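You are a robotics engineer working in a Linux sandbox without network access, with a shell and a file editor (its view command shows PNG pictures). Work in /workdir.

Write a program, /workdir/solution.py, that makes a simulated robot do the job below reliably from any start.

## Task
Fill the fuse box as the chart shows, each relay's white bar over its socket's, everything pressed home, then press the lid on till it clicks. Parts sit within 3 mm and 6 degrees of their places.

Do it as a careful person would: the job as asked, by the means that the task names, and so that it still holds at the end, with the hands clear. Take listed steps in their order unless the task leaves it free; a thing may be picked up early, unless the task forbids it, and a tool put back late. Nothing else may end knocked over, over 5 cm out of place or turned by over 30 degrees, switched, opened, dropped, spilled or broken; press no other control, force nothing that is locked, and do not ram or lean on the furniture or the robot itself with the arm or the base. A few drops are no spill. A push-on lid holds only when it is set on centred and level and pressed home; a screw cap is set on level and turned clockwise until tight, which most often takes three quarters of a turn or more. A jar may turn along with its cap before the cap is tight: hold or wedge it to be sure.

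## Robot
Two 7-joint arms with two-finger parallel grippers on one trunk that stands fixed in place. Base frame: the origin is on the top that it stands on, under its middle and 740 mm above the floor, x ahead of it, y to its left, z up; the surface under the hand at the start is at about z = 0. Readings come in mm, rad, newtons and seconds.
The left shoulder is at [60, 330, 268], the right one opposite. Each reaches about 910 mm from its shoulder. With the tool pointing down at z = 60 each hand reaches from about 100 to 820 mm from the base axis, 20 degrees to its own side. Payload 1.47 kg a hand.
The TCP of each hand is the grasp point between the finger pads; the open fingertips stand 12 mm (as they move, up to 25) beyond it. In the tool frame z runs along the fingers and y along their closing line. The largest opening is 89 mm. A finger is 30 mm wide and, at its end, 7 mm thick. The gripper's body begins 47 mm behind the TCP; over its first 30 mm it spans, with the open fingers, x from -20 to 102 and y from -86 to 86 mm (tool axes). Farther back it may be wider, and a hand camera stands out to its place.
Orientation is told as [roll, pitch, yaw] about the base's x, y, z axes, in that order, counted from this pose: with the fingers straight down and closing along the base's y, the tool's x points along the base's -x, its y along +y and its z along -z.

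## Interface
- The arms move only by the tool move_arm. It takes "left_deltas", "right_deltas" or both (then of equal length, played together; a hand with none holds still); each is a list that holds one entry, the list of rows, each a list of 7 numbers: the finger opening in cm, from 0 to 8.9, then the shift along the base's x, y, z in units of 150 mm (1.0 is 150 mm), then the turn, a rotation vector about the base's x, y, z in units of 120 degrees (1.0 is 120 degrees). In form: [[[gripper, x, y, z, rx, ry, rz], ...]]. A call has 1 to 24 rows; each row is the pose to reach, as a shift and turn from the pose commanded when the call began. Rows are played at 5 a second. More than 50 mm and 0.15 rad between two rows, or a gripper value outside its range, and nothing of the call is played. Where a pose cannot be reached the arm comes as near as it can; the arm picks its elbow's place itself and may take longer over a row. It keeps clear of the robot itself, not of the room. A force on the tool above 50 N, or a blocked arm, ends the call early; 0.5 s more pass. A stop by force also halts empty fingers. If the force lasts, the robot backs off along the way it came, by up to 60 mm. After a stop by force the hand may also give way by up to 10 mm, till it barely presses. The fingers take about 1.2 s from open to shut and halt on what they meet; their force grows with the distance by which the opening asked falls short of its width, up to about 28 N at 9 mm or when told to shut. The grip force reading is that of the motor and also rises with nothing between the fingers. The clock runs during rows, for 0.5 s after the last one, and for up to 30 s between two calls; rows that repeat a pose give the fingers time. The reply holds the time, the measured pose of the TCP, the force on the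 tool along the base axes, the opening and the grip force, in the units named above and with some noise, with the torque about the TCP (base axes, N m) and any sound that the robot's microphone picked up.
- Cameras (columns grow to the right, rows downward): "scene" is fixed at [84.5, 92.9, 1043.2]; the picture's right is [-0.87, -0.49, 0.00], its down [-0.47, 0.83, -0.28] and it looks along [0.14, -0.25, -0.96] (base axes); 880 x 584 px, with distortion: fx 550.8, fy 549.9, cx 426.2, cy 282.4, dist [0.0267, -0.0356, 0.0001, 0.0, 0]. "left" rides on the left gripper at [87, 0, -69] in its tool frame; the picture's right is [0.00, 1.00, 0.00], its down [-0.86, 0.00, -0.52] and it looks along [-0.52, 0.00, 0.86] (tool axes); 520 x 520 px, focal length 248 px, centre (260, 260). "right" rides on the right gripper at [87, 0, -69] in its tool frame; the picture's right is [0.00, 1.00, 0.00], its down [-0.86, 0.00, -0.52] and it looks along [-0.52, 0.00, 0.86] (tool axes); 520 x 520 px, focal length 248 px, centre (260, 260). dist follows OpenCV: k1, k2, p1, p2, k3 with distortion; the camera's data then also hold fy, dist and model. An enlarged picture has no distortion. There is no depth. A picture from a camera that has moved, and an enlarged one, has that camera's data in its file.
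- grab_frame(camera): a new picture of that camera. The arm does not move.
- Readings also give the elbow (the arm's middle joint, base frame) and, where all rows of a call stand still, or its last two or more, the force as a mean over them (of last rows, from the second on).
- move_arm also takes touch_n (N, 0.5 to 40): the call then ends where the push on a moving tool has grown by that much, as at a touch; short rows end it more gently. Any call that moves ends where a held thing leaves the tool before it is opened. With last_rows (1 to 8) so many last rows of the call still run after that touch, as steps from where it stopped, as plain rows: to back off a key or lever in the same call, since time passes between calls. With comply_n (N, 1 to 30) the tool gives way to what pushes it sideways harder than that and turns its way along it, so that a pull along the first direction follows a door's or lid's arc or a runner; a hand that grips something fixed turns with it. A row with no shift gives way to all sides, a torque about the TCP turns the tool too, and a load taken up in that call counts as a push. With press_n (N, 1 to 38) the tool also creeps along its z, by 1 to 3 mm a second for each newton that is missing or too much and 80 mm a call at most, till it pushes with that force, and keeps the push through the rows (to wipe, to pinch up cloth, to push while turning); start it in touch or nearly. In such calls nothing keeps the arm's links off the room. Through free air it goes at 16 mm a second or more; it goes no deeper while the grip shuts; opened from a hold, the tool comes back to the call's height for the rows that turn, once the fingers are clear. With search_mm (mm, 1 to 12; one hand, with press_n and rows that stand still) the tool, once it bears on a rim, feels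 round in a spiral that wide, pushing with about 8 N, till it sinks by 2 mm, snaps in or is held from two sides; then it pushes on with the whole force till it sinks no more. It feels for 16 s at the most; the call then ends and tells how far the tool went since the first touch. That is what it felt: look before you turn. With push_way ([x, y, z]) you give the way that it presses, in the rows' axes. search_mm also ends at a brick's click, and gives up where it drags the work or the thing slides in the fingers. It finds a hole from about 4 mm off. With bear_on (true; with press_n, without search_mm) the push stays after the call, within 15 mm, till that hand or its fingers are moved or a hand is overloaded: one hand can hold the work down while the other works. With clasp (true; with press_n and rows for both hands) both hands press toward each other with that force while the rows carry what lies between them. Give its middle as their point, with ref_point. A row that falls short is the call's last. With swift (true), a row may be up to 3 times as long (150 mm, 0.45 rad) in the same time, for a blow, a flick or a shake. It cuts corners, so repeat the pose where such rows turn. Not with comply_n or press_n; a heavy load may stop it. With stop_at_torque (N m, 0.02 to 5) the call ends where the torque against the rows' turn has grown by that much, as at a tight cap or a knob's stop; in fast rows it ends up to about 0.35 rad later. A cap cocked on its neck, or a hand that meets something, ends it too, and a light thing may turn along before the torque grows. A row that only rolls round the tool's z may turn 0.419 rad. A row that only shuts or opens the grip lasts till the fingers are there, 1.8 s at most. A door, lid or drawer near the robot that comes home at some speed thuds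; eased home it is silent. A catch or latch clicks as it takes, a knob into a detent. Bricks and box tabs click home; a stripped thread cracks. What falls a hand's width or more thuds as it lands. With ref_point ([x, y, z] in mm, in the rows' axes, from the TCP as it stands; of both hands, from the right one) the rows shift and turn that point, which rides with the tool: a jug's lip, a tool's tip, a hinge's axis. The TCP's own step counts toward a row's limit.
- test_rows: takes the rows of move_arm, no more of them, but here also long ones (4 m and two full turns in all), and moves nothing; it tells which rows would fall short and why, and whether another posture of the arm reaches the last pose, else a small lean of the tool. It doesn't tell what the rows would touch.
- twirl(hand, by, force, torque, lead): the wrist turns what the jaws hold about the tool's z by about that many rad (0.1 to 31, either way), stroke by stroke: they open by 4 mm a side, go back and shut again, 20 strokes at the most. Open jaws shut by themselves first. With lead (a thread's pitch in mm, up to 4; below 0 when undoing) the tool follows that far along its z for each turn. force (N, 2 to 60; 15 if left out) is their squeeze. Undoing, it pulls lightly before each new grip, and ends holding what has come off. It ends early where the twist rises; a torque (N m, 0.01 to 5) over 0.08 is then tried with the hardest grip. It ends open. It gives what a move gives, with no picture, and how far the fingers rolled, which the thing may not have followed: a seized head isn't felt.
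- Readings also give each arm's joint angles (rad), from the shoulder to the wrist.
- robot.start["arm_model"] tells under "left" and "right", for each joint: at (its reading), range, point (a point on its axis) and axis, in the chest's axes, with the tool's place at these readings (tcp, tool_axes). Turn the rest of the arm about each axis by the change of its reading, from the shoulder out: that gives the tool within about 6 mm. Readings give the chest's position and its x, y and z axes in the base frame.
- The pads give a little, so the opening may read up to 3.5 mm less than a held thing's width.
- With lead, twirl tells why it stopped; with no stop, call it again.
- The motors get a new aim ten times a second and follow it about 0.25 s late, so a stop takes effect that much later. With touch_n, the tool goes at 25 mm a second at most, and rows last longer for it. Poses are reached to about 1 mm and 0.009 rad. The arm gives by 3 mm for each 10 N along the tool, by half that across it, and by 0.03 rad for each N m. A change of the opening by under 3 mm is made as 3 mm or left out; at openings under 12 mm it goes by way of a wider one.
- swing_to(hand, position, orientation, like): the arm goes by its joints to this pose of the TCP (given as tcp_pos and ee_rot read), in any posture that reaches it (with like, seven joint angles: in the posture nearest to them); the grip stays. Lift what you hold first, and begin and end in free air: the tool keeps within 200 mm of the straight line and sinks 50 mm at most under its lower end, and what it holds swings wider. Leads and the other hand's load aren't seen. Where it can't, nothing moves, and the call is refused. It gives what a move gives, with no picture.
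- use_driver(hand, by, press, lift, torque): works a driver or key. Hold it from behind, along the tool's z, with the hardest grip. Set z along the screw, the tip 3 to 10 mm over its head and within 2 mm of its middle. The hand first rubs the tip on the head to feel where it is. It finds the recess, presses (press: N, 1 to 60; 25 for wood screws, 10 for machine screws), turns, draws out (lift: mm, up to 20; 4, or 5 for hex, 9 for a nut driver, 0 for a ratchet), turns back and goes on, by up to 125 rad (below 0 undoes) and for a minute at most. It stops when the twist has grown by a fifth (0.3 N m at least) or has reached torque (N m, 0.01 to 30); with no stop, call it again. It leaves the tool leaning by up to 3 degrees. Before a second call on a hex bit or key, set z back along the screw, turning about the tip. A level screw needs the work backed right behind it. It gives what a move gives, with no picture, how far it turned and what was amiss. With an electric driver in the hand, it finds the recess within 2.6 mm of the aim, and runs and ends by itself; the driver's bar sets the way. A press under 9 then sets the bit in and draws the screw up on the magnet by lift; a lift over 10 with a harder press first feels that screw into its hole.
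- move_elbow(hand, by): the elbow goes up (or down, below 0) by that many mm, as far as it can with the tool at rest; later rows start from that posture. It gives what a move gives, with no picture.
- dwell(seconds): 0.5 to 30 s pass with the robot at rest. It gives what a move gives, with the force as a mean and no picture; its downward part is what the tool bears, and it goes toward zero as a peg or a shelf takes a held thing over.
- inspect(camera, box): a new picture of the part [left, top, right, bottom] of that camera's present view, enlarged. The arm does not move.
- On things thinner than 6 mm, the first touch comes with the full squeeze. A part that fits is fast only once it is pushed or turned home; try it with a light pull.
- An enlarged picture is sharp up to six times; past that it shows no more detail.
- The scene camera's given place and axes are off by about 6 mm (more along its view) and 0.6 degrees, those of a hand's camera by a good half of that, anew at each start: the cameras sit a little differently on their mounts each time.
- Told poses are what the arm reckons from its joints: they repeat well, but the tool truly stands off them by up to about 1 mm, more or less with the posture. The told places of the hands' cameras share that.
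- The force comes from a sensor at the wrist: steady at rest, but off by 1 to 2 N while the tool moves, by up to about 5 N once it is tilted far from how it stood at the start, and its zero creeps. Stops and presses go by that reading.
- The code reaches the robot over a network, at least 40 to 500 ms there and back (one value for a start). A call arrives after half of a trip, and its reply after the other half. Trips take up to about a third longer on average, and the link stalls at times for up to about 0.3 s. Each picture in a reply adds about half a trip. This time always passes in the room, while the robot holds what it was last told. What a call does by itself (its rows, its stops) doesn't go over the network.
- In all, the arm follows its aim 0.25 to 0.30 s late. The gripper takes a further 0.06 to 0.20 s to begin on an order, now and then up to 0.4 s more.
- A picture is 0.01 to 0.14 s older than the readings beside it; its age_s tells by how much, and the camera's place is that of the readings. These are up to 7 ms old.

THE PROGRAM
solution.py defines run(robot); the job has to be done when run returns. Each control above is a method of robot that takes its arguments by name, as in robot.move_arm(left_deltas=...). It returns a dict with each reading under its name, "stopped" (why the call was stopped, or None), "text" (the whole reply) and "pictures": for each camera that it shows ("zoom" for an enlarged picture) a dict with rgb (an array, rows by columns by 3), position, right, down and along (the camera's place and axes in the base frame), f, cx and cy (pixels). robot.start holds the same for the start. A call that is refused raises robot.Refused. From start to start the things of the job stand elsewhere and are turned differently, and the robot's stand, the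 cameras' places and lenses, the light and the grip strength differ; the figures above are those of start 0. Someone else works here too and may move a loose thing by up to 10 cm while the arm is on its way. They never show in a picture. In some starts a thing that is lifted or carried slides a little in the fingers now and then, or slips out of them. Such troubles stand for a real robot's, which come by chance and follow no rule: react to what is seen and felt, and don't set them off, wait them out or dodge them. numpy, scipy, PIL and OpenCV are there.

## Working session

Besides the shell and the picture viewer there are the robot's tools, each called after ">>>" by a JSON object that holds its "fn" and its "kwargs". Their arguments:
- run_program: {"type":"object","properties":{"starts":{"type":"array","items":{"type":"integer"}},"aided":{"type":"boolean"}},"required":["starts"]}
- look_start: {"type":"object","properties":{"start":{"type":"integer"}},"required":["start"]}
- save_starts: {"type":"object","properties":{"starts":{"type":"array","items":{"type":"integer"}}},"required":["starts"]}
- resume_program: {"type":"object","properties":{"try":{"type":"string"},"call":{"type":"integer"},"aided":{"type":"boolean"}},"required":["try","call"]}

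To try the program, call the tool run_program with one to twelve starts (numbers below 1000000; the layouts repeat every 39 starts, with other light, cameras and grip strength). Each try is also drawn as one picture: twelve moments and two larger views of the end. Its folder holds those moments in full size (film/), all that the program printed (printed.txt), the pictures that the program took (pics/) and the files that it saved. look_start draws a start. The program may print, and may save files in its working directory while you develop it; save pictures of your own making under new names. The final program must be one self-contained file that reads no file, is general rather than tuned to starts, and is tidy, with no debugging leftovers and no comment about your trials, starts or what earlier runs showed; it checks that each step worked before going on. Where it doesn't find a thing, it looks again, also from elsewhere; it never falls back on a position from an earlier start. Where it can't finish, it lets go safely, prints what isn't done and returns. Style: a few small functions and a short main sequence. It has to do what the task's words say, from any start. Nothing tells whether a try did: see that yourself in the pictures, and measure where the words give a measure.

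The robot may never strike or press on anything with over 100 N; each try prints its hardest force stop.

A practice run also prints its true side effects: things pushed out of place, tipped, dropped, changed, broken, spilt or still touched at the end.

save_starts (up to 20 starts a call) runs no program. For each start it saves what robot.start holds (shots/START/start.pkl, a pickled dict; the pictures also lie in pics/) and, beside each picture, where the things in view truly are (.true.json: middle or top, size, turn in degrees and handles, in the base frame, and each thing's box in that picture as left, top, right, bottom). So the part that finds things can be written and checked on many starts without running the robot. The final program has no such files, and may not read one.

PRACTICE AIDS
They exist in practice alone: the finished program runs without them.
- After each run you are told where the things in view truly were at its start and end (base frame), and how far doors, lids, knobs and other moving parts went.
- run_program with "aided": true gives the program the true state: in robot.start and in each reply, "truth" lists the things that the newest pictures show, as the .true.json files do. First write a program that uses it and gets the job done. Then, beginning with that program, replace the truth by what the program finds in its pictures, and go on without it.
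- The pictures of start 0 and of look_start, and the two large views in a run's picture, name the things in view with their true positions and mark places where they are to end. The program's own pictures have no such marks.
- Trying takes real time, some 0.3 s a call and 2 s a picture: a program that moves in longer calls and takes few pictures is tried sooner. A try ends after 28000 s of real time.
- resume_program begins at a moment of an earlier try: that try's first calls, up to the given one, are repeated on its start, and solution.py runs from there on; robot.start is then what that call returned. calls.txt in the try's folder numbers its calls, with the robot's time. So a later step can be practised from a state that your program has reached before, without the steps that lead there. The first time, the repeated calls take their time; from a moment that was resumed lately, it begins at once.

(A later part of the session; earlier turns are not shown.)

>>> {"fn": "run_program", "kwargs": {"starts": [220,221,222,223,224,225,226,227,228,229], "aided": false}}

```text
start 220: the program ran to its end; ended at 900 s after 480 calls; force stops 0; side effects: none; picture: runs/049_start220/film.png
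truly, at the start (base frame, mm): yellow blade fuse middle [102.0, -143.0, 4.0], turned 119.0 degrees; red blade fuse middle [135.0, -139.0, 4.0], turned -166.0 degrees; green blade fuse middle [12.0, 136.0, 4.0], turned 156.0 degrees; blue blade fuse middle [331.0, -140.0, 4.0], turned 24.0 degrees; orange blade fuse middle [335.0, 115.0, 4.0], turned -40.0 degrees; green blade fuse middle [197.0, 150.0, 25.0], turned -90.0 degrees; white blade fuse middle [117.0, 136.0, 4.0], turned -54.0 degrees; lamp relay middle [328.0, -50.0, 19.0], turned -126.0 degrees; flasher relay middle [86.0, -72.0, 19.0], turned -134.0 degrees; lamp relay middle [337.0, 39.0, 19.0], turned -27.0 degrees; horn relay middle [64.0, 157.0, 19.0], turned 123.0 degrees; fuse box lid middle [128.0, -502.0, 39.0], turned 8.0 degrees; fuse chart middle [540.0, -177.0, 133.0], turned -106.0 degrees; black wire spool middle [665.0, 140.0, 35.0], turned 90.0 degrees
truly, at the end (base frame, mm): yellow blade fuse middle [195.0, -109.0, 50.0], turned 90.0 degrees; red blade fuse middle [195.0, -136.0, 50.0], turned -90.0 degrees; green blade fuse middle [195.0, -244.0, 50.0], turned -90.0 degrees; blue blade fuse middle [195.0, -190.0, 50.0], turned -90.0 degrees; orange blade fuse middle [195.0, -217.0, 50.0], turned 90.0 degrees; green blade fuse middle [195.0, -163.0, 50.0], turned -90.0 degrees; white blade fuse middle [195.0, -271.0, 50.0], turned -90.0 degrees; lamp relay middle [257.0, -214.0, 54.0], turned -90.0 degrees; flasher relay middle [257.0, -164.0, 54.0], turned -90.0 degrees; lamp relay middle [257.0, -114.0, 54.0], turned -90.0 degrees; horn relay middle [257.0, -265.0, 53.0], turned -90.0 degrees; fuse box lid middle [222.0, -190.0, 61.0], turned 90.0 degrees; notebook middle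 [610.0, 730.0, 7.0], turned -102.0 degrees; torch middle [650.0, -710.0, 22.0], turned -40.0 degrees; insulating tape middle [660.0, -550.0, 10.0], turned -90.0 degrees
Setback: the lid slipped from the right hand
The box is filled and closed.

start 221: the program ran to its end; ended at 1166 s after 575 calls; force stops 0; side effects: none; picture: runs/049_start221/film.png
truly, at the start (base frame, mm): yellow blade fuse middle [153.0, -188.0, 4.0], turned 46.0 degrees; red blade fuse middle [310.0, 87.0, 25.0], turned 90.0 degrees; green blade fuse middle [233.0, 176.0, 4.0], turned 70.0 degrees; blue blade fuse middle [391.0, -226.0, 4.0], turned -171.0 degrees; orange blade fuse middle [242.0, -101.0, 4.0], turned -179.0 degrees; green blade fuse middle [85.0, -67.0, 4.0], turned 6.0 degrees; white blade fuse middle [426.0, 59.0, 4.0], turned -113.0 degrees; lamp relay middle [393.0, -159.0, 19.0], turned -78.0 degrees; flasher relay middle [115.0, 30.0, 19.0], turned -2.0 degrees; lamp relay middle [73.0, -115.0, 19.0], turned -90.0 degrees; horn relay middle [118.0, 206.0, 19.0], turned 146.0 degrees; fuse box lid middle [172.0, -577.0, 39.0], turned 149.0 degrees; fuse chart middle [581.0, -193.0, 133.0], turned -86.0 degrees; black wire spool middle [715.0, 90.0, 35.0], turned 90.0 degrees; yellow wire spool middle [735.0, 200.0, 35.0], turned 90.0 degrees
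truly, at the end (base frame, mm): yellow blade fuse middle [245.0, -159.0, 50.0], turned 90.0 degrees; red blade fuse middle [245.0, -186.0, 50.0], turned 90.0 degrees; green blade fuse middle [245.0, -213.0, 50.0], turned 90.0 degrees; blue blade fuse middle [245.0, -240.0, 50.0], turned 90.0 degrees; orange blade fuse middle [245.0, -267.0, 50.0], turned 90.0 degrees; green blade fuse middle [245.0, -294.0, 50.0], turned 90.0 degrees; white blade fuse middle [245.0, -321.0, 50.0], turned 90.0 degrees; lamp relay middle [307.0, -165.0, 53.0], turned -90.0 degrees; flasher relay middle [307.0, -214.0, 54.0], turned -90.0 degrees; lamp relay middle [307.0, -264.0, 54.0], turned -90.0 degrees; horn relay middle [307.0, -315.0, 53.0], turned -90.0 degrees; fuse box lid middle [272.0, -240.0, 61.0], turned 90.0 degrees; torch middle [700.0, -760.0, 22.0], turned -40.0 degrees; insulating tape middle [710.0, -600.0, 10.0], turned -90.0 degrees
Setback: the red fuse slipped from the left hand
Setback: the fingers got no proper hold of the yellow fuse
Setback: the orange fuse is no longer where it was seen
Setback: the orange fuse is no longer where it was seen
Setback: the orange fuse is no longer where it was seen
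Setback: the orange fuse is no longer where it was seen
Setback: the fingers got no proper hold of the orange fuse
The box is filled and closed.

start 222: the program ran to its end; ended at 1051 s after 464 calls; force stops 0; side effects: none; picture: runs/049_start222/film.png
truly, at the start (base frame, mm): yellow blade fuse middle [386.0, -372.0, 4.0], turned -149.0 degrees; red blade fuse middle [380.0, -218.0, 4.0], turned -176.0 degrees; green blade fuse middle [389.0, 134.0, 4.0], turned -60.0 degrees; blue blade fuse middle [168.0, 150.0, 4.0], turned 144.0 degrees; orange blade fuse middle [118.0, -225.0, 4.0], turned 89.0 degrees; green blade fuse middle [118.0, 94.0, 4.0], turned -59.0 degrees; white blade fuse middle [251.0, 222.0, 4.0], turned 35.0 degrees; lamp relay middle [102.0, 162.0, 19.0], turned -96.0 degrees; flasher relay middle [372.0, -161.0, 19.0], turned -10.0 degrees; lamp relay middle [398.0, 54.0, 19.0], turned 87.0 degrees; horn relay middle [41.0, -91.0, 19.0], turned 132.0 degrees; fuse box lid middle [96.0, -555.0, 39.0], turned 117.0 degrees; fuse chart middle [586.0, -271.0, 133.0], turned -109.0 degrees; black wire spool middle [715.0, 90.0, 35.0], turned 90.0 degrees
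truly, at the end (base frame, mm): yellow blade fuse middle [245.0, -159.0, 50.0], turned 90.0 degrees; red blade fuse middle [245.0, -186.0, 50.0], turned -90.0 degrees; green blade fuse middle [245.0, -294.0, 50.0], turned -90.0 degrees; blue blade fuse middle [245.0, -240.0, 50.0], turned 90.0 degrees; orange blade fuse middle [245.0, -267.0, 50.0], turned 90.0 degrees; green blade fuse middle [245.0, -213.0, 50.0], turned 90.0 degrees; white blade fuse middle [245.0, -321.0, 50.0], turned 90.0 degrees; lamp relay middle [307.0, -265.0, 53.0], turned -90.0 degrees; flasher relay middle [307.0, -214.0, 54.0], turned -90.0 degrees; lamp relay middle [307.0, -164.0, 54.0], turned -90.0 degrees; horn relay middle [307.0, -315.0, 53.0], turned -90.0 degrees; fuse box lid middle [272.0, -240.0, 61.0], turned 90.0 degrees; notebook middle [660.0, 680.0, 7.0], turned -102.0 degrees; torch middle [700.0, -760.0, 22.0], turned -40.0 degrees; insulating tape middle [710.0, -600.0, 10.0], turned -90.0 degrees
The box is filled and closed.

start 223: the program ran to its end; ended at 1065 s after 495 calls; force stops 0; side effects: none; picture: runs/049_start223/film.png
truly, at the start (base frame, mm): yellow blade fuse middle [381.0, 66.0, 4.0], turned 14.0 degrees; red blade fuse middle [423.0, 232.0, 4.0], turned 68.0 degrees; green blade fuse middle [177.0, 275.0, 4.0], turned 169.0 degrees; blue blade fuse middle [375.0, 390.0, 4.0], turned -26.0 degrees; orange blade fuse middle [188.0, 513.0, 4.0], turned 25.0 degrees; green blade fuse middle [30.0, 444.0, 4.0], turned -24.0 degrees; white blade fuse middle [111.0, 210.0, 4.0], turned -147.0 degrees; lamp relay middle [143.0, 133.0, 14.0], turned 91.0 degrees; flasher relay middle [102.0, 599.0, 19.0], turned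 -102.0 degrees; lamp relay middle [384.0, 148.0, 19.0], turned -17.0 degrees; horn relay middle [146.0, 513.0, 19.0], turned -88.0 degrees; fuse box lid middle [326.0, -52.0, 39.0], turned -169.0 degrees; fuse chart middle [576.0, 162.0, 133.0], turned -93.0 degrees; insulating tape middle [710.0, -200.0, 10.0], turned -90.0 degrees
truly, at the end (base frame, mm): yellow blade fuse middle [245.0, 241.0, 50.0], turned -90.0 degrees; red blade fuse middle [245.0, 214.0, 50.0], turned -90.0 degrees; green blade fuse middle [245.0, 106.0, 50.0], turned 90.0 degrees; blue blade fuse middle [245.0, 160.0, 50.0], turned -90.0 degrees; orange blade fuse middle [245.0, 133.0, 50.0], turned 90.0 degrees; green blade fuse middle [245.0, 187.0, 50.0], turned -90.0 degrees; white blade fuse middle [245.0, 79.0, 50.0], turned 90.0 degrees; lamp relay middle [307.0, 235.0, 53.0], turned -90.0 degrees; flasher relay middle [307.0, 185.0, 53.0], turned -90.0 degrees; lamp relay middle [307.0, 135.0, 53.0], turned -90.0 degrees; horn relay middle [307.0, 85.0, 53.0], turned -90.0 degrees; fuse box lid middle [272.0, 160.0, 61.0], turned 90.0 degrees; red wire spool middle [720.0, 710.0, 35.0], turned 90.0 degrees; yellow wire spool middle [735.0, 600.0, 35.0], turned 90.0 degrees; alternator cover middle [270.0, -985.0, 27.0], turned -90.0 degrees
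The box is filled and closed.

start 224: the program ran to its end; ended at 862 s after 445 calls; force stops 0; side effects: none; picture: runs/049_start224/film.png
truly, at the start (base frame, mm): yellow blade fuse middle [367.0, -163.0, 4.0], turned -93.0 degrees; red blade fuse middle [411.0, 195.0, 4.0], turned 172.0 degrees; green blade fuse middle [383.0, 12.0, 4.0], turned 56.0 degrees; blue blade fuse middle [111.0, -177.0, 4.0], turned -139.0 degrees; orange blade fuse middle [159.0, 82.0, 4.0], turned -8.0 degrees; green blade fuse middle [469.0, 88.0, 4.0], turned 156.0 degrees; white blade fuse middle [63.0, -70.0, 4.0], turned 11.0 degrees; lamp relay middle [163.0, -29.0, 14.0], turned 168.0 degrees; flasher relay middle [121.0, 180.0, 19.0], turned 141.0 degrees; lamp relay middle [298.0, -6.0, 19.0], turned -73.0 degrees; horn relay middle [412.0, -51.0, 19.0], turned 147.0 degrees; fuse box lid middle [286.0, -400.0, 39.0], turned -70.0 degrees; fuse chart middle [573.0, -211.0, 133.0], turned -76.0 degrees; black wire spool middle [715.0, 190.0, 35.0], turned 90.0 degrees
truly, at the end (base frame, mm): yellow blade fuse middle [245.0, -59.0, 50.0], turned 90.0 degrees; red blade fuse middle [245.0, -86.0, 50.0], turned -90.0 degrees; green blade fuse middle [245.0, -194.0, 50.0], turned -90.0 degrees; blue blade fuse middle [245.0, -140.0, 50.0], turned -90.0 degrees; orange blade fuse middle [245.0, -167.0, 50.0], turned -90.0 degrees; green blade fuse middle [245.0, -113.0, 50.0], turned 90.0 degrees; white blade fuse middle [245.0, -221.0, 50.0], turned 90.0 degrees; lamp relay middle [307.0, -165.0, 53.0], turned -90.0 degrees; flasher relay middle [307.0, -115.0, 53.0], turned -90.0 degrees; lamp relay middle [307.0, -65.0, 53.0],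 turned -90.0 degrees; horn relay middle [307.0, -215.0, 53.0], turned -90.0 degrees; fuse box lid middle [272.0, -140.0, 61.0], turned -90.0 degrees; torch middle [700.0, -660.0, 22.0], turned -40.0 degrees
The box is filled and closed.

start 225: the program ran to its end; ended at 1251 s after 460 calls; force stops 0; side effects: none; picture: runs/049_start225/film.png
truly, at the start (base frame, mm): yellow blade fuse middle [448.0, -233.0, 4.0], turned -158.0 degrees; red blade fuse middle [325.0, 137.0, 25.0], turned 90.0 degrees; green blade fuse middle [295.0, -66.0, 5.0], turned 177.0 degrees; blue blade fuse middle [388.0, 120.0, 4.0], turned -142.0 degrees; orange blade fuse middle [295.0, 238.0, 4.0], turned 114.0 degrees; green blade fuse middle [397.0, -36.0, 4.0], turned -18.0 degrees; white blade fuse middle [136.0, -185.0, 4.0], turned 169.0 degrees; lamp relay middle [405.0, -171.0, 19.0], turned 90.0 degrees; flasher relay middle [90.0, 213.0, 19.0], turned 142.0 degrees; lamp relay middle [148.0, -81.0, 19.0], turned -136.0 degrees; horn relay middle [446.0, -106.0, 19.0], turned -18.0 degrees; fuse box lid middle [231.0, -520.0, 39.0], turned 149.0 degrees; fuse chart middle [640.0, -176.0, 133.0], turned -80.0 degrees; black wire spool middle [715.0, 140.0, 35.0], turned 90.0 degrees; insulating tape middle [710.0, -550.0, 10.0], turned -90.0 degrees; yellow wire spool middle [735.0, 250.0, 35.0], turned 90.0 degrees
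truly, at the end (base frame, mm): yellow blade fuse middle [245.0, -109.0, 50.0], turned 90.0 degrees; red blade fuse middle [245.0, -136.0, 50.0], turned 90.0 degrees; green blade fuse middle [245.0, -244.0, 50.0], turned 90.0 degrees; blue blade fuse middle [245.0, -190.0, 50.0], turned 90.0 degrees; orange blade fuse middle [245.0, -217.0, 50.0], turned 90.0 degrees; green blade fuse middle [245.0, -163.0, 50.0], turned 90.0 degrees; white blade fuse middle [245.0, -271.0, 50.0], turned 90.0 degrees; lamp relay middle [307.0, -215.0, 54.0], turned -90.0 degrees; flasher relay middle [307.0, -165.0, 53.0], turned -90.0 degrees; lamp relay middle [307.0, -115.0, 53.0], turned -90.0 degrees; horn relay middle [307.0, -264.0, 54.0], turned -90.0 degrees; fuse box lid middle [272.0, -190.0, 61.0], turned -90.0 degrees; torch middle [700.0, -710.0, 22.0], turned -40.0 degrees
Setback: the green fuse is no longer where it was seen
Setback: the green fuse is no longer where it was seen
The box is filled and closed.

start 226: the program ran to its end; ended at 1138 s after 485 calls; force stops 0; side effects: none; picture: runs/049_start226/film.png
truly, at the start (base frame, mm): yellow blade fuse middle [119.0, -16.0, 4.0], turned 102.0 degrees; red blade fuse middle [2.0, 231.0, 4.0], turned 170.0 degrees; green blade fuse middle [218.0, 527.0, 4.0], turned 63.0 degrees; blue blade fuse middle [54.0, 144.0, 4.0], turned -21.0 degrees; orange blade fuse middle [444.0, 448.0, 4.0], turned 148.0 degrees; green blade fuse middle [126.0, 228.0, 4.0], turned 88.0 degrees; white blade fuse middle [339.0, 203.0, 4.0], turned -127.0 degrees; lamp relay middle [413.0, 184.0, 19.0], turned 48.0 degrees; lamp relay middle [334.0, -61.0, 19.0], turned -151.0 degrees; horn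 relay middle [88.0, 75.0, 19.0], turned 25.0 degrees; fuse box lid middle [181.0, -136.0, 39.0], turned -1.0 degrees; fuse chart middle [593.0, 141.0, 133.0], turned -80.0 degrees; black wire spool middle [665.0, 440.0, 35.0], turned 90.0 degrees; yellow wire spool middle [685.0, 550.0, 35.0], turned 90.0 degrees; insulating tape middle [660.0, -250.0, 10.0], turned -90.0 degrees
truly, at the end (base frame, mm): yellow blade fuse middle [195.0, 191.0, 50.0], turned 90.0 degrees; red blade fuse middle [195.0, 164.0, 50.0], turned 90.0 degrees; green blade fuse middle [195.0, 56.0, 50.0], turned 90.0 degrees; blue blade fuse middle [195.0, 110.0, 50.0], turned 90.0 degrees; orange blade fuse middle [195.0, 83.0, 50.0], turned -90.0 degrees; green blade fuse middle [195.0, 137.0, 50.0], turned 90.0 degrees; white blade fuse middle [195.0, 29.0, 50.0], turned 90.0 degrees; lamp relay middle [256.0, 185.0, 54.0], turned -90.0 degrees; flasher relay middle [257.0, 135.0, 53.0], turned -90.0 degrees; lamp relay middle [257.0, 84.0, 54.0], turned -90.0 degrees; horn relay middle [257.0, 34.0, 54.0], turned -90.0 degrees; fuse box lid middle [222.0, 110.0, 61.0], turned -90.0 degrees; red wire spool middle [670.0, 660.0, 35.0], turned 90.0 degrees; yellow wire spool middle [685.0, 550.0, 35.0], turned 90.0 degrees
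The box is filled and closed.

start 227: the program ran to its end; ended at 1079 s after 491 calls; force stops 0; side effects: none; picture: runs/049_start227/film.png
truly, at the start (base frame, mm): yellow blade fuse middle [83.0, -11.0, 4.0], turned 1.0 degrees; red blade fuse middle [435.0, -139.0, 4.0], turned 163.0 degrees; green blade fuse middle [417.0, -36.0, 4.0], turned 92.0 degrees; blue blade fuse middle [93.0, 55.0, 4.0], turned -89.0 degrees; orange blade fuse middle [156.0, -278.0, 4.0], turned 63.0 degrees; green blade fuse middle [258.0, 233.0, 4.0], turned -15.0 degrees; white blade fuse middle [372.0, -183.0, 4.0], turned 97.0 degrees; lamp relay middle [442.0, 73.0, 19.0], turned 167.0 degrees; flasher relay middle [226.0, -105.0, 14.0], turned 144.0 degrees; lamp relay middle [96.0, -121.0, 19.0], turned -29.0 degrees; horn relay middle [370.0, 129.0, 19.0], turned -42.0 degrees; fuse box lid middle [132.0, -556.0, 39.0], turned -28.0 degrees; fuse chart middle [608.0, -325.0, 133.0], turned -82.0 degrees; black wire spool middle [715.0, 90.0, 35.0], turned 90.0 degrees
truly, at the end (base frame, mm): yellow blade fuse middle [245.0, -159.0, 50.0], turned -90.0 degrees; red blade fuse middle [245.0, -186.0, 50.0], turned -90.0 degrees; green blade fuse middle [245.0, -294.0, 50.0], turned 90.0 degrees; blue blade fuse middle [245.0, -240.0, 50.0], turned 90.0 degrees; orange blade fuse middle [245.0, -267.0, 50.0], turned -90.0 degrees; green blade fuse middle [245.0, -213.0, 50.0], turned 90.0 degrees; white blade fuse middle [245.0, -321.0, 50.0], turned 90.0 degrees; lamp relay middle [307.0, -264.0, 54.0], turned -90.0 degrees; flasher relay middle [307.0, -215.0, 53.0], turned -90.0 degrees; lamp relay middle [307.0, -164.0, 54.0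], turned -90.0 degrees; horn relay middle [306.0, -314.0, 54.0], turned -90.0 degrees; fuse box lid middle [272.0, -240.0, 61.0], turned 90.0 degrees; notebook middle [660.0, 680.0, 7.0], turned -102.0 degrees; torch middle [700.0, -760.0, 22.0], turned -40.0 degrees; insulating tape middle [710.0, -600.0, 10.0], turned -90.0 degrees
The box is filled and closed.

start 228: the program ran to its end; ended at 988 s after 446 calls; force stops 0; side effects: none; picture: runs/049_start228/film.png
truly, at the start (base frame, mm): yellow blade fuse middle [382.0, 129.0, 4.0], turned 118.0 degrees; red blade fuse middle [386.0, 226.0, 4.0], turned -153.0 degrees; green blade fuse middle [143.0, 427.0, 4.0], turned -157.0 degrees; blue blade fuse middle [28.0, 130.0, 4.0], turned 77.0 degrees; orange blade fuse middle [103.0, 418.0, 4.0], turned -21.0 degrees; green blade fuse middle [266.0, 475.0, 4.0], turned 56.0 degrees; white blade fuse middle [152.0, 242.0, 4.0], turned 179.0 degrees; lamp relay middle [136.0, 141.0, 19.0], turned -13.0 degrees; flasher relay middle [118.0, 477.0, 19.0], turned 45.0 degrees; lamp relay middle [121.0, 13.0, 19.0], turned 102.0 degrees; horn relay middle [347.0, 418.0, 19.0], turned 127.0 degrees; fuse box lid middle [301.0, -211.0, 39.0], turned 145.0 degrees; fuse chart middle [540.0, 162.0, 133.0], turned -87.0 degrees; brush set carton middle [140.0, 1070.0, 10.0], turned 7.0 degrees
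truly, at the end (base frame, mm): yellow blade fuse middle [245.0, 141.0, 50.0], turned 90.0 degrees; red blade fuse middle [245.0, 114.0, 50.0], turned -90.0 degrees; green blade fuse middle [245.0, 87.0, 50.0], turned 90.0 degrees; blue blade fuse middle [245.0, 60.0, 50.0], turned 90.0 degrees; orange blade fuse middle [245.0, 33.0, 50.0], turned -90.0 degrees; green blade fuse middle [245.0, 6.0, 50.0], turned 90.0 degrees; white blade fuse middle [245.0, -21.0, 50.0], turned 90.0 degrees; lamp relay middle [307.0, 35.0, 53.0], turned -90.0 degrees; flasher relay middle [307.0, 85.0, 53.0], turned -90.0 degrees; lamp relay middle [307.0, 134.0, 54.0], turned -90.0 degrees; horn relay middle [307.0, -15.0, 53.0], turned -90.0 degrees; fuse box lid middle [272.0, 60.0, 61.0], turned 90.0 degrees; red wire spool middle [720.0, 610.0, 35.0], turned 90.0 degrees
The box is filled and closed.

start 229: the program ran to its end; ended at 1031 s after 491 calls; force stops 0; side effects: none; picture: runs/049_start229/film.png
truly, at the start (base frame, mm): red blade fuse middle [142.0, -22.0, 4.0], turned -101.0 degrees; green blade fuse middle [156.0, -146.0, 4.0], turned 108.0 degrees; blue blade fuse middle [124.0, -208.0, 4.0], turned -69.0 degrees; orange blade fuse middle [73.0, -104.0, 4.0], turned 161.0 degrees; green blade fuse middle [376.0, -226.0, 4.0], turned 81.0 degrees; white blade fuse middle [285.0, 160.0, 4.0], turned 81.0 degrees; lamp relay middle [113.0, 86.0, 19.0], turned -42.0 degrees; flasher relay middle [376.0, -33.0, 19.0], turned -109.0 degrees; lamp relay middle [375.0, -102.0, 19.0], turned 22.0 degrees; horn relay middle [167.0, 93.0, 19.0], turned -17.0 degrees; fuse box lid middle [262.0, -522.0, 39.0], turned 34.0 degrees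; fuse chart middle [544.0, -128.0, 133.0], turned -91.0 degrees; black wire spool middle [715.0, 90.0, 35.0], turned 90.0 degrees; yellow wire spool middle [735.0, 200.0, 35.0], turned 90.0 degrees; insulating tape middle [710.0, -600.0, 10.0], turned -90.0 degrees; red wire spool middle [720.0, 310.0, 35.0], turned 90.0 degrees
truly, at the end (base frame, mm): yellow blade fuse middle [245.0, -159.0, 50.0], turned 90.0 degrees; red blade fuse middle [245.0, -186.0, 50.0], turned 90.0 degrees; green blade fuse middle [245.0, -294.0, 50.0], turned 90.0 degrees; blue blade fuse middle [245.0, -240.0, 50.0], turned 90.0 degrees; orange blade fuse middle [245.0, -267.0, 50.0], turned -90.0 degrees; green blade fuse middle [245.0, -213.0, 50.0], turned 90.0 degrees; white blade fuse middle [245.0, -321.0, 50.0], turned 90.0 degrees; lamp relay middle [307.0, -265.0, 53.0], turned -90.0 degrees; flasher relay middle [307.0, -215.0, 53.0], turned -90.0 degrees; lamp relay middle [307.0, -164.0, 54.0], turned -90.0 degrees; horn relay middle [307.0, -315.0, 53.0], turned -90.0 degrees; fuse box lid middle [272.0, -240.0, 61.0], turned 90.0 degrees; notebook middle [660.0, 680.0, 7.0], turned -102.0 degrees; torch middle [700.0, -760.0, 22.0], turned -40.0 degrees; insulating tape middle [710.0, -600.0, 10.0], turned -90.0 degrees
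Setback: the fingers got no proper hold of the orange fuse
The box is filled and closed.
```

>>> {"fn": "run_program", "kwargs": {"starts": [230,231,232,233,234,235,236,237,238], "aided": false}}

```text
start 230: the program ran to its end; ended at 984 s after 437 calls; force stops 0; side effects: none; picture: runs/050_start230/film.png
truly, at the start (base frame, mm): yellow blade fuse middle [453.0, 200.0, 4.0], turned 45.0 degrees; red blade fuse middle [366.0, 117.0, 4.0], turned -79.0 degrees; green blade fuse middle [133.0, 162.0, 4.0], turned 74.0 degrees; blue blade fuse middle [396.0, 14.0, 4.0], turned 100.0 degrees; orange blade fuse middle [163.0, -124.0, 4.0], turned -139.0 degrees; green blade fuse middle [154.0, -51.0, 4.0], turned -11.0 degrees; white blade fuse middle [75.0, -41.0, 4.0], turned -15.0 degrees; lamp relay middle [149.0, 113.0, 19.0], turned 147.0 degrees; flasher relay middle [330.0, -8.0, 19.0], turned -15.0 degrees; lamp relay middle [149.0, -235.0, 19.0], turned -153.0 degrees; horn relay middle [226.0, 263.0, 14.0], turned 96.0 degrees; fuse box lid middle [365.0, -464.0, 39.0], turned 79.0 degrees; fuse chart middle [549.0, -92.0, 133.0], turned -90.0 degrees; black wire spool middle [715.0, 190.0, 35.0], turned 90.0 degrees
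truly, at the end (base frame, mm): yellow blade fuse middle [245.0, -59.0, 50.0], turned -90.0 degrees; red blade fuse middle [245.0, -86.0, 50.0], turned -90.0 degrees; green blade fuse middle [245.0, -113.0, 50.0], turned 90.0 degrees; blue blade fuse middle [245.0, -140.0, 50.0], turned 90.0 degrees; orange blade fuse middle [245.0, -167.0, 50.0], turned -90.0 degrees; green blade fuse middle [245.0, -194.0, 50.0], turned -90.0 degrees; white blade fuse middle [245.0, -221.0, 50.0], turned 90.0 degrees; lamp relay middle [307.0, -65.0, 53.0], turned -90.0 degrees; flasher relay middle [307.0, -115.0, 53.0], turned -90.0 degrees; lamp relay middle [307.0, -165.0, 53.0], turned -90.0 degrees; horn relay middle [307.0, -214.0, 54.0], turned -90.0 degrees; fuse box lid middle [272.0, -140.0, 61.0], turned 90.0 degrees; notebook middle [660.0, 780.0, 7.0], turned -102.0 degrees; torch middle [700.0, -660.0, 22.0], turned -40.0 degrees
The box is filled and closed.

start 231: the program ran to its end; ended at 1049 s after 472 calls; force stops 0; side effects: none; picture: runs/050_start231/film.png
truly, at the start (base frame, mm): yellow blade fuse middle [373.0, 105.0, 4.0], turned 60.0 degrees; red blade fuse middle [137.0, 219.0, 4.0], turned -37.0 degrees; green blade fuse middle [361.0, 52.0, 4.0], turned -151.0 degrees; blue blade fuse middle [143.0, -43.0, 4.0], turned -12.0 degrees; orange blade fuse middle [323.0, -2.0, 4.0], turned 75.0 degrees; green blade fuse middle [151.0, -200.0, 4.0], turned -44.0 degrees; white blade fuse middle [451.0, 174.0, 4.0], turned -63.0 degrees; lamp relay middle [197.0, 243.0, 19.0], turned -79.0 degrees; flasher relay middle [75.0, 165.0, 19.0], turned 103.0 degrees; lamp relay middle [65.0, 57.0, 19.0], turned -79.0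 degrees; horn relay middle [374.0, 280.0, 19.0], turned 102.0 degrees; fuse box lid middle [309.0, -415.0, 39.0], turned 139.0 degrees; fuse chart middle [612.0, -127.0, 133.0], turned -86.0 degrees; black wire spool middle [715.0, 190.0, 35.0], turned 90.0 degrees; yellow wire spool middle [735.0, 300.0, 35.0], turned 90.0 degrees
truly, at the end (base frame, mm): yellow blade fuse middle [245.0, -59.0, 50.0], turned -90.0 degrees; red blade fuse middle [245.0, -86.0, 50.0], turned 90.0 degrees; green blade fuse middle [245.0, -194.0, 50.0], turned 90.0 degrees; blue blade fuse middle [245.0, -140.0, 50.0], turned -90.0 degrees; orange blade fuse middle [245.0, -167.0, 50.0], turned -90.0 degrees; green blade fuse middle [245.0, -113.0, 50.0], turned -90.0 degrees; white blade fuse middle [245.0, -221.0, 50.0], turned -90.0 degrees; lamp relay middle [307.0, -65.0, 53.0], turned -90.0 degrees; flasher relay middle [307.0, -115.0, 53.0], turned -90.0 degrees; lamp relay middle [307.0, -165.0, 53.0], turned -91.0 degrees; horn relay middle [307.0, -215.0, 54.0], turned -90.0 degrees; fuse box lid middle [272.0, -140.0, 61.0], turned 90.0 degrees; notebook middle [660.0, 780.0, 7.0], turned -102.0 degrees; torch middle [700.0, -660.0, 22.0], turned -40.0 degrees
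Setback: the black relay is no longer where it was seen
The box is filled and closed.

start 232: the program ran to its end; ended at 1008 s after 484 calls; force stops 0; side effects: none; picture: runs/050_start232/film.png
truly, at the start (base frame, mm): yellow blade fuse middle [134.0, -211.0, 4.0], turned -93.0 degrees; red blade fuse middle [192.0, -247.0, 4.0], turned -99.0 degrees; green blade fuse middle [419.0, -10.0, 4.0], turned 121.0 degrees; blue blade fuse middle [370.0, -64.0, 4.0], turned 159.0 degrees; orange blade fuse middle [105.0, -31.0, 4.0], turned -169.0 degrees; green blade fuse middle [245.0, -102.0, 5.0], turned -15.0 degrees; white blade fuse middle [116.0, 54.0, 4.0], turned 58.0 degrees; lamp relay middle [382.0, -199.0, 14.0], turned -82.0 degrees; flasher relay middle [72.0, -162.0, 19.0], turned -55.0 degrees; lamp relay middle [212.0, 177.0, 19.0], turned 132.0 degrees; horn relay middle [373.0, -278.0, 19.0], turned 0.0 degrees; fuse box lid middle [203.0, -477.0, 39.0], turned -177.0 degrees; fuse chart middle [636.0, -323.0, 133.0], turned -100.0 degrees; black wire spool middle [715.0, 90.0, 35.0], turned 90.0 degrees
truly, at the end (base frame, mm): yellow blade fuse middle [245.0, -159.0, 50.0], turned 90.0 degrees; red blade fuse middle [245.0, -186.0, 50.0], turned -90.0 degrees; green blade fuse middle [245.0, -213.0, 50.0], turned 90.0 degrees; blue blade fuse middle [245.0, -240.0, 50.0], turned 90.0 degrees; orange blade fuse middle [245.0, -267.0, 50.0], turned 90.0 degrees; green blade fuse middle [245.0, -294.0, 50.0], turned 90.0 degrees; white blade fuse middle [245.0, -321.0, 50.0], turned 90.0 degrees; lamp relay middle [307.0, -265.0, 53.0], turned -90.0 degrees; flasher relay middle [307.0, -214.0, 54.0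], turned -90.0 degrees; lamp relay middle [307.0, -164.0, 53.0], turned -90.0 degrees; horn relay middle [307.0, -315.0, 53.0], turned -90.0 degrees; fuse box lid middle [272.0, -240.0, 61.0], turned -90.0 degrees; notebook middle [660.0, 680.0, 7.0], turned -102.0 degrees; torch middle [700.0, -760.0, 22.0], turned -40.0 degrees; insulating tape middle [710.0, -600.0, 10.0], turned -90.0 degrees
The box is filled and closed.

start 233: the program ran to its end; ended at 1053 s after 459 calls; force stops 0; side effects: none; picture: runs/050_start233/film.png
truly, at the start (base frame, mm): yellow blade fuse middle [91.0, -7.0, 4.0], turned -104.0 degrees; red blade fuse middle [117.0, 92.0, 4.0], turned 102.0 degrees; green blade fuse middle [424.0, -123.0, 4.0], turned 142.0 degrees; blue blade fuse middle [163.0, -192.0, 4.0], turned 101.0 degrees; orange blade fuse middle [366.0, -210.0, 4.0], turned 176.0 degrees; green blade fuse middle [429.0, -31.0, 4.0], turned 99.0 degrees; lamp relay middle [111.0, -124.0, 19.0], turned -117.0 degrees; lamp relay middle [189.0, -38.0, 14.0], turned -140.0 degrees; horn relay middle [311.0, 306.0, 19.0], turned -28.0 degrees; fuse box lid middle [243.0, -492.0, 39.0], turned -141.0 degrees; black wire spool middle [715.0, 140.0, 35.0], turned 90.0 degrees; yellow wire spool middle [735.0, 250.0, 35.0], turned 90.0 degrees; fuse chart middle [633.0, -275.0, 133.0], turned -84.0 degrees; red wire spool middle [720.0, 360.0, 35.0], turned 90.0 degrees
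truly, at the end (base frame, mm): yellow blade fuse middle [245.0, -109.0, 50.0], turned 90.0 degrees; red blade fuse middle [245.0, -136.0, 50.0], turned 90.0 degrees; green blade fuse middle [245.0, -163.0, 50.0], turned -90.0 degrees; blue blade fuse middle [245.0, -190.0, 50.0], turned -90.0 degrees; orange blade fuse middle [245.0, -217.0, 50.0], turned -90.0 degrees; green blade fuse middle [245.0, -244.0, 50.0], turned 90.0 degrees; white blade fuse middle [245.0, -271.0, 50.0], turned 90.0 degrees; lamp relay middle [307.0, -114.0, 54.0], turned -90.0 degrees; flasher relay middle [307.0, -164.0, 54.0], turned -90.0 degrees; lamp relay middle [307.0, -214.0, 54.0], turned -90.0 degrees; horn relay middle [307.0, -265.0, 53.0], turned -90.0 degrees; fuse box lid middle [272.0, -190.0, 61.0], turned -90.0 degrees; notebook middle [660.0, 730.0, 7.0], turned -102.0 degrees; torch middle [700.0, -710.0, 22.0], turned -40.0 degrees
The box is filled and closed.

start 234: the program ran to its end; ended at 1291 s after 555 calls; force stops 0; side effects: none; picture: runs/050_start234/film.png
truly, at the start (base frame, mm): yellow blade fuse middle [177.0, -285.0, 4.0], turned 180.0 degrees; red blade fuse middle [37.0, 176.0, 4.0], turned -69.0 degrees; green blade fuse middle [294.0, -102.0, 5.0], turned -119.0 degrees; blue blade fuse middle [406.0, -48.0, 4.0], turned 124.0 degrees; orange blade fuse middle [169.0, -321.0, 4.0], turned 4.0 degrees; green blade fuse middle [63.0, -196.0, 4.0], turned 41.0 degrees; white blade fuse middle [440.0, 71.0, 4.0], turned 102.0 degrees; lamp relay middle [85.0, 47.0, 19.0], turned -91.0 degrees; flasher relay middle [184.0, -32.0, 19.0], turned 118.0 degrees; lamp relay middle [389.0, -182.0, 19.0], turned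 73.0 degrees; horn relay middle [454.0, -45.0, 19.0], turned -89.0 degrees; fuse box lid middle [174.0, -462.0, 39.0], turned 179.0 degrees; fuse chart middle [639.0, -270.0, 133.0], turned -99.0 degrees; black wire spool middle [715.0, 90.0, 35.0], turned 90.0 degrees; yellow wire spool middle [735.0, 200.0, 35.0], turned 90.0 degrees; red wire spool middle [720.0, 310.0, 35.0], turned 90.0 degrees
truly, at the end (base frame, mm): yellow blade fuse middle [245.0, -159.0, 50.0], turned 90.0 degrees; red blade fuse middle [245.0, -186.0, 50.0], turned 90.0 degrees; green blade fuse middle [245.0, -213.0, 50.0], turned 90.0 degrees; blue blade fuse middle [245.0, -240.0, 50.0], turned 90.0 degrees; orange blade fuse middle [245.0, -267.0, 50.0], turned -90.0 degrees; green blade fuse middle [245.0, -294.0, 50.0], turned 90.0 degrees; white blade fuse middle [245.0, -321.0, 50.0], turned 90.0 degrees; lamp relay middle [307.0, -265.0, 53.0], turned -90.0 degrees; flasher relay middle [306.0, -215.0, 54.0], turned -90.0 degrees; lamp relay middle [307.0, -165.0, 53.0], turned -90.0 degrees; horn relay middle [307.0, -315.0, 53.0], turned -90.0 degrees; fuse box lid middle [272.0, -240.0, 61.0], turned -90.0 degrees; torch middle [700.0, -760.0, 22.0], turned -40.0 degrees; insulating tape middle [710.0, -600.0, 10.0], turned -90.0 degrees
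truly, parts that move: brown mailer right lid wing turns from 90 (shut) to 0 (open) degrees: 0 at the start, 0 to 0 on the way, 0 at the end
Setback: the green fuse is no longer where it was seen
Setback: the green fuse is no longer where it was seen
Setback: the green fuse is no longer where it was seen
The box is filled and closed.

start 235: the program ran to its end; ended at 1031 s after 473 calls; force stops 0; side effects: none; picture: runs/050_start235/film.png
truly, at the start (base frame, mm): yellow blade fuse middle [411.0, -344.0, 4.0], turned 154.0 degrees; red blade fuse middle [172.0, 152.0, 4.0], turned -130.0 degrees; green blade fuse middle [149.0, -184.0, 4.0], turned 21.0 degrees; blue blade fuse middle [141.0, -36.0, 4.0], turned -85.0 degrees; orange blade fuse middle [433.0, 86.0, 4.0], turned -19.0 degrees; green blade fuse middle [85.0, -39.0, 4.0], turned -151.0 degrees; white blade fuse middle [381.0, 93.0, 4.0], turned -149.0 degrees; lamp relay middle [422.0, -44.0, 19.0], turned -54.0 degrees; flasher relay middle [398.0, -127.0, 14.0], turned -27.0 degrees; lamp relay middle [73.0, -140.0, 19.0], turned -118.0 degrees; horn relay middle [82.0, 70.0, 19.0], turned 67.0 degrees; fuse box lid middle [235.0, -547.0, 39.0], turned -60.0 degrees; fuse chart middle [621.0, -298.0, 133.0], turned -108.0 degrees; black wire spool middle [715.0, 90.0, 35.0], turned 90.0 degrees; insulating tape middle [710.0, -600.0, 10.0], turned -90.0 degrees
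truly, at the end (base frame, mm): yellow blade fuse middle [245.0, -159.0, 50.0], turned 90.0 degrees; red blade fuse middle [245.0, -186.0, 50.0], turned 90.0 degrees; green blade fuse middle [245.0, -294.0, 50.0], turned -90.0 degrees; blue blade fuse middle [245.0, -240.0, 50.0], turned -90.0 degrees; orange blade fuse middle [245.0, -267.0, 50.0], turned 90.0 degrees; green blade fuse middle [245.0, -213.0, 50.0], turned 90.0 degrees; white blade fuse middle [245.0, -321.0, 50.0], turned 90.0 degrees; lamp relay middle [307.0, -264.0, 54.0], turned -90.0 degrees; flasher relay middle [307.0, -215.0, 53.0], turned -90.0 degrees; lamp relay middle [307.0, -164.0, 54.0], turned -90.0 degrees; horn relay middle [306.0, -315.0, 54.0], turned -90.0 degrees; fuse box lid middle [272.0, -240.0, 61.0], turned -90.0 degrees; notebook middle [660.0, 680.0, 7.0], turned -102.0 degrees; torch middle [700.0, -760.0, 22.0], turned -40.0 degrees; insulating tape middle [710.0, -600.0, 10.0], turned -90.0 degrees
truly, parts that move: brown mailer right lid wing turns from 90 (shut) to 0 (open) degrees: 0 at the start, 0 to 0 on the way, 0 at the end
The box is filled and closed.

start 236: the program ran to its end; ended at 1236 s after 520 calls; force stops 0; side effects: none; picture: runs/050_start236/film.png
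truly, at the start (base frame, mm): yellow blade fuse middle [377.0, 73.0, 4.0], turned -173.0 degrees; red blade fuse middle [90.0, 151.0, 4.0], turned 47.0 degrees; green blade fuse middle [148.0, 51.0, 4.0], turned 126.0 degrees; blue blade fuse middle [385.0, -93.0, 4.0], turned 133.0 degrees; orange blade fuse middle [159.0, -216.0, 4.0], turned 37.0 degrees; green blade fuse middle [186.0, 33.0, 4.0], turned 108.0 degrees; white blade fuse middle [113.0, 214.0, 4.0], turned -16.0 degrees; lamp relay middle [339.0, 264.0, 19.0], turned -179.0 degrees; flasher relay middle [330.0, 2.0, 14.0], turned 72.0 degrees; lamp relay middle [381.0, -212.0, 14.0], turned 27.0 degrees; horn relay middle [414.0, 225.0, 19.0], turned 45.0 degrees; fuse box lid middle [273.0, -497.0, 39.0], turned -144.0 degrees; fuse chart middle [572.0, -175.0, 133.0], turned -100.0 degrees; black wire spool middle [715.0, 190.0, 35.0], turned 90.0 degrees; yellow wire spool middle [735.0, 300.0, 35.0], turned 90.0 degrees; red wire spool middle [720.0, 410.0, 35.0], turned 90.0 degrees
truly, at the end (base frame, mm): yellow blade fuse middle [245.0, -59.0, 50.0], turned -90.0 degrees; red blade fuse middle [245.0, -86.0, 50.0], turned 90.0 degrees; green blade fuse middle [245.0, -113.0, 50.0], turned 90.0 degrees; blue blade fuse middle [245.0, -140.0, 50.0], turned 90.0 degrees; orange blade fuse middle [245.0, -167.0, 50.0], turned -90.0 degrees; green blade fuse middle [245.0, -194.0, 50.0], turned 90.0 degrees; white blade fuse middle [245.0, -221.0, 50.0], turned 90.0 degrees; lamp relay middle [307.0, -65.0, 53.0], turned -90.0 degrees; flasher relay middle [307.0, -115.0, 53.0], turned -90.0 degrees; lamp relay middle [307.0, -165.0, 53.0], turned -90.0 degrees; horn relay middle [307.0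, -214.0, 54.0], turned -90.0 degrees; fuse box lid middle [272.0, -140.0, 61.0], turned -90.0 degrees; notebook middle [660.0, 780.0, 7.0], turned -102.0 degrees; torch middle [700.0, -660.0, 22.0], turned -40.0 degrees
The box is filled and closed.

start 237: the program ran to its end; ended at 884 s after 441 calls; force stops 0; side effects: none; picture: runs/050_start237/film.png
truly, at the start (base frame, mm): yellow blade fuse middle [464.0, -154.0, 4.0], turned 139.0 degrees; red blade fuse middle [371.0, 10.0, 4.0], turned -149.0 degrees; green blade fuse middle [36.0, 102.0, 4.0], turned -22.0 degrees; blue blade fuse middle [168.0, 196.0, 4.0], turned -155.0 degrees; orange blade fuse middle [353.0, -84.0, 4.0], turned -77.0 degrees; green blade fuse middle [464.0, 151.0, 4.0], turned -3.0 degrees; white blade fuse middle [122.0, -58.0, 4.0], turned -179.0 degrees; lamp relay middle [176.0, 257.0, 19.0], turned -25.0 degrees; flasher relay middle [352.0, 70.0, 19.0], turned 134.0 degrees; lamp relay middle [355.0, 255.0, 19.0], turned 176.0 degrees; horn relay middle [393.0, -90.0, 14.0], turned -72.0 degrees; fuse box lid middle [248.0, -385.0, 39.0], turned -9.0 degrees; fuse chart middle [623.0, -180.0, 133.0], turned -91.0 degrees; insulating tape middle [710.0, -500.0, 10.0], turned -90.0 degrees
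truly, at the end (base frame, mm): yellow blade fuse middle [245.0, -59.0, 50.0], turned -90.0 degrees; red blade fuse middle [245.0, -86.0, 50.0], turned 90.0 degrees; green blade fuse middle [245.0, -194.0, 50.0], turned -90.0 degrees; blue blade fuse middle [245.0, -140.0, 50.0], turned 90.0 degrees; orange blade fuse middle [245.0, -167.0, 50.0], turned 90.0 degrees; green blade fuse middle [245.0, -113.0, 50.0], turned 90.0 degrees; white blade fuse middle [245.0, -221.0, 50.0], turned 90.0 degrees; lamp relay middle [307.0, -165.0, 53.0], turned -90.0 degrees; flasher relay middle [307.0, -115.0, 53.0], turned -90.0 degrees; lamp relay middle [307.0, -65.0, 53.0], turned -89.0 degrees; horn relay middle [307.0, -215.0, 53.0], turned -89.0 degrees; fuse box lid middle [272.0, -140.0, 61.0], turned -90.0 degrees; torch middle [700.0, -660.0, 22.0], turned -40.0 degrees
The box is filled and closed.

start 238: the program ran to its end; ended at 981 s after 485 calls; force stops 0; side effects: none; picture: runs/050_start238/film.png
truly, at the start (base frame, mm): yellow blade fuse middle [34.0, 217.0, 4.0], turned -22.0 degrees; red blade fuse middle [97.0, 144.0, 4.0], turned -134.0 degrees; green blade fuse middle [206.0, -55.0, 5.0], turned 161.0 degrees; blue blade fuse middle [363.0, -306.0, 4.0], turned 77.0 degrees; orange blade fuse middle [113.0, -230.0, 4.0], turned -118.0 degrees; green blade fuse middle [318.0, 111.0, 4.0], turned -176.0 degrees; flasher relay middle [374.0, 73.0, 19.0], turned -76.0 degrees; fuse box lid middle [192.0, -536.0, 39.0], turned -12.0 degrees; fuse chart middle [590.0, -256.0, 133.0], turned -83.0 degrees; black wire spool middle [665.0, 140.0, 35.0], turned 90.0 degrees; insulating tape middle [660.0, -550.0, 10.0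], turned -90.0 degrees; torch middle [650.0, -710.0, 22.0], turned -40.0 degrees; yellow wire spool middle [685.0, 250.0, 35.0], turned 90.0 degrees
truly, at the end (base frame, mm): yellow blade fuse middle [195.0, -109.0, 50.0], turned 90.0 degrees; red blade fuse middle [195.0, -136.0, 50.0], turned 90.0 degrees; green blade fuse middle [195.0, -244.0, 50.0], turned -90.0 degrees; blue blade fuse middle [195.0, -190.0, 50.0], turned 90.0 degrees; orange blade fuse middle [195.0, -217.0, 50.0], turned -90.0 degrees; green blade fuse middle [195.0, -163.0, 50.0], turned 90.0 degrees; white blade fuse middle [195.0, -271.0, 50.0], turned 90.0 degrees; lamp relay middle [257.0, -214.0, 54.0], turned -90.0 degrees; flasher relay middle [257.0, -164.0, 54.0], turned -90.0 degrees; lamp relay middle [257.0, -114.0, 54.0], turned -90.0 degrees; horn relay middle [257.0, -265.0, 53.0], turned -90.0 degrees; fuse box lid middle [222.0, -190.0, 61.0], turned 90.0 degrees; notebook middle [610.0, 730.0, 7.0], turned -102.0 degrees; torch middle [650.0, -710.0, 22.0], turned -40.0 degrees; insulating tape middle [660.0, -550.0, 10.0], turned -90.0 degrees
The box is filled and closed.
```

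```bash
cd /workdir && cat t44.py && python3 t44.py runs/049_* ; cat runs/049_start220/printed.txt; cat runs/049_start221/printed.txt
```

```text
import cv2,glob,numpy as np,sys
ims=[]
for R in sys.argv[1:]:
    F=sorted(glob.glob(R+'/film/*.png')); a,b=cv2.imread(F[0]),cv2.imread(F[-1]); h,w=a.shape[:2]
    d=np.uint8(np.clip(cv2.absdiff(a,b).astype(int)*3,0,255))
    x0,x1,y0,y1=0,w,0,h
    im=np.hstack([cv2.resize(i[y0:y1,x0:x1],(330,200),interpolation=cv2.INTER_AREA) for i in (a,b,d)]); cv2.putText(im,R[-8:],(4,16),0,.6,(0,255,255),2); ims.append(im)
if len(ims)%2: ims.append(ims[0]*0)
cv2.imwrite('v/a.jpg',np.vstack([np.hstack(ims[i:i+2]) for i in range(0,len(ims),2)]),[1,90])
Setback: the lid slipped from the right hand
The box is filled and closed.
Setback: the red fuse slipped from the left hand
Setback: the fingers got no proper hold of the yellow fuse
Setback: the orange fuse is no longer where it was seen
Setback: the orange fuse is no longer where it was seen
Setback: the orange fuse is no longer where it was seen
Setback: the orange fuse is no longer where it was seen
Setback: the fingers got no proper hold of the orange fuse
The box is filled and closed.
```

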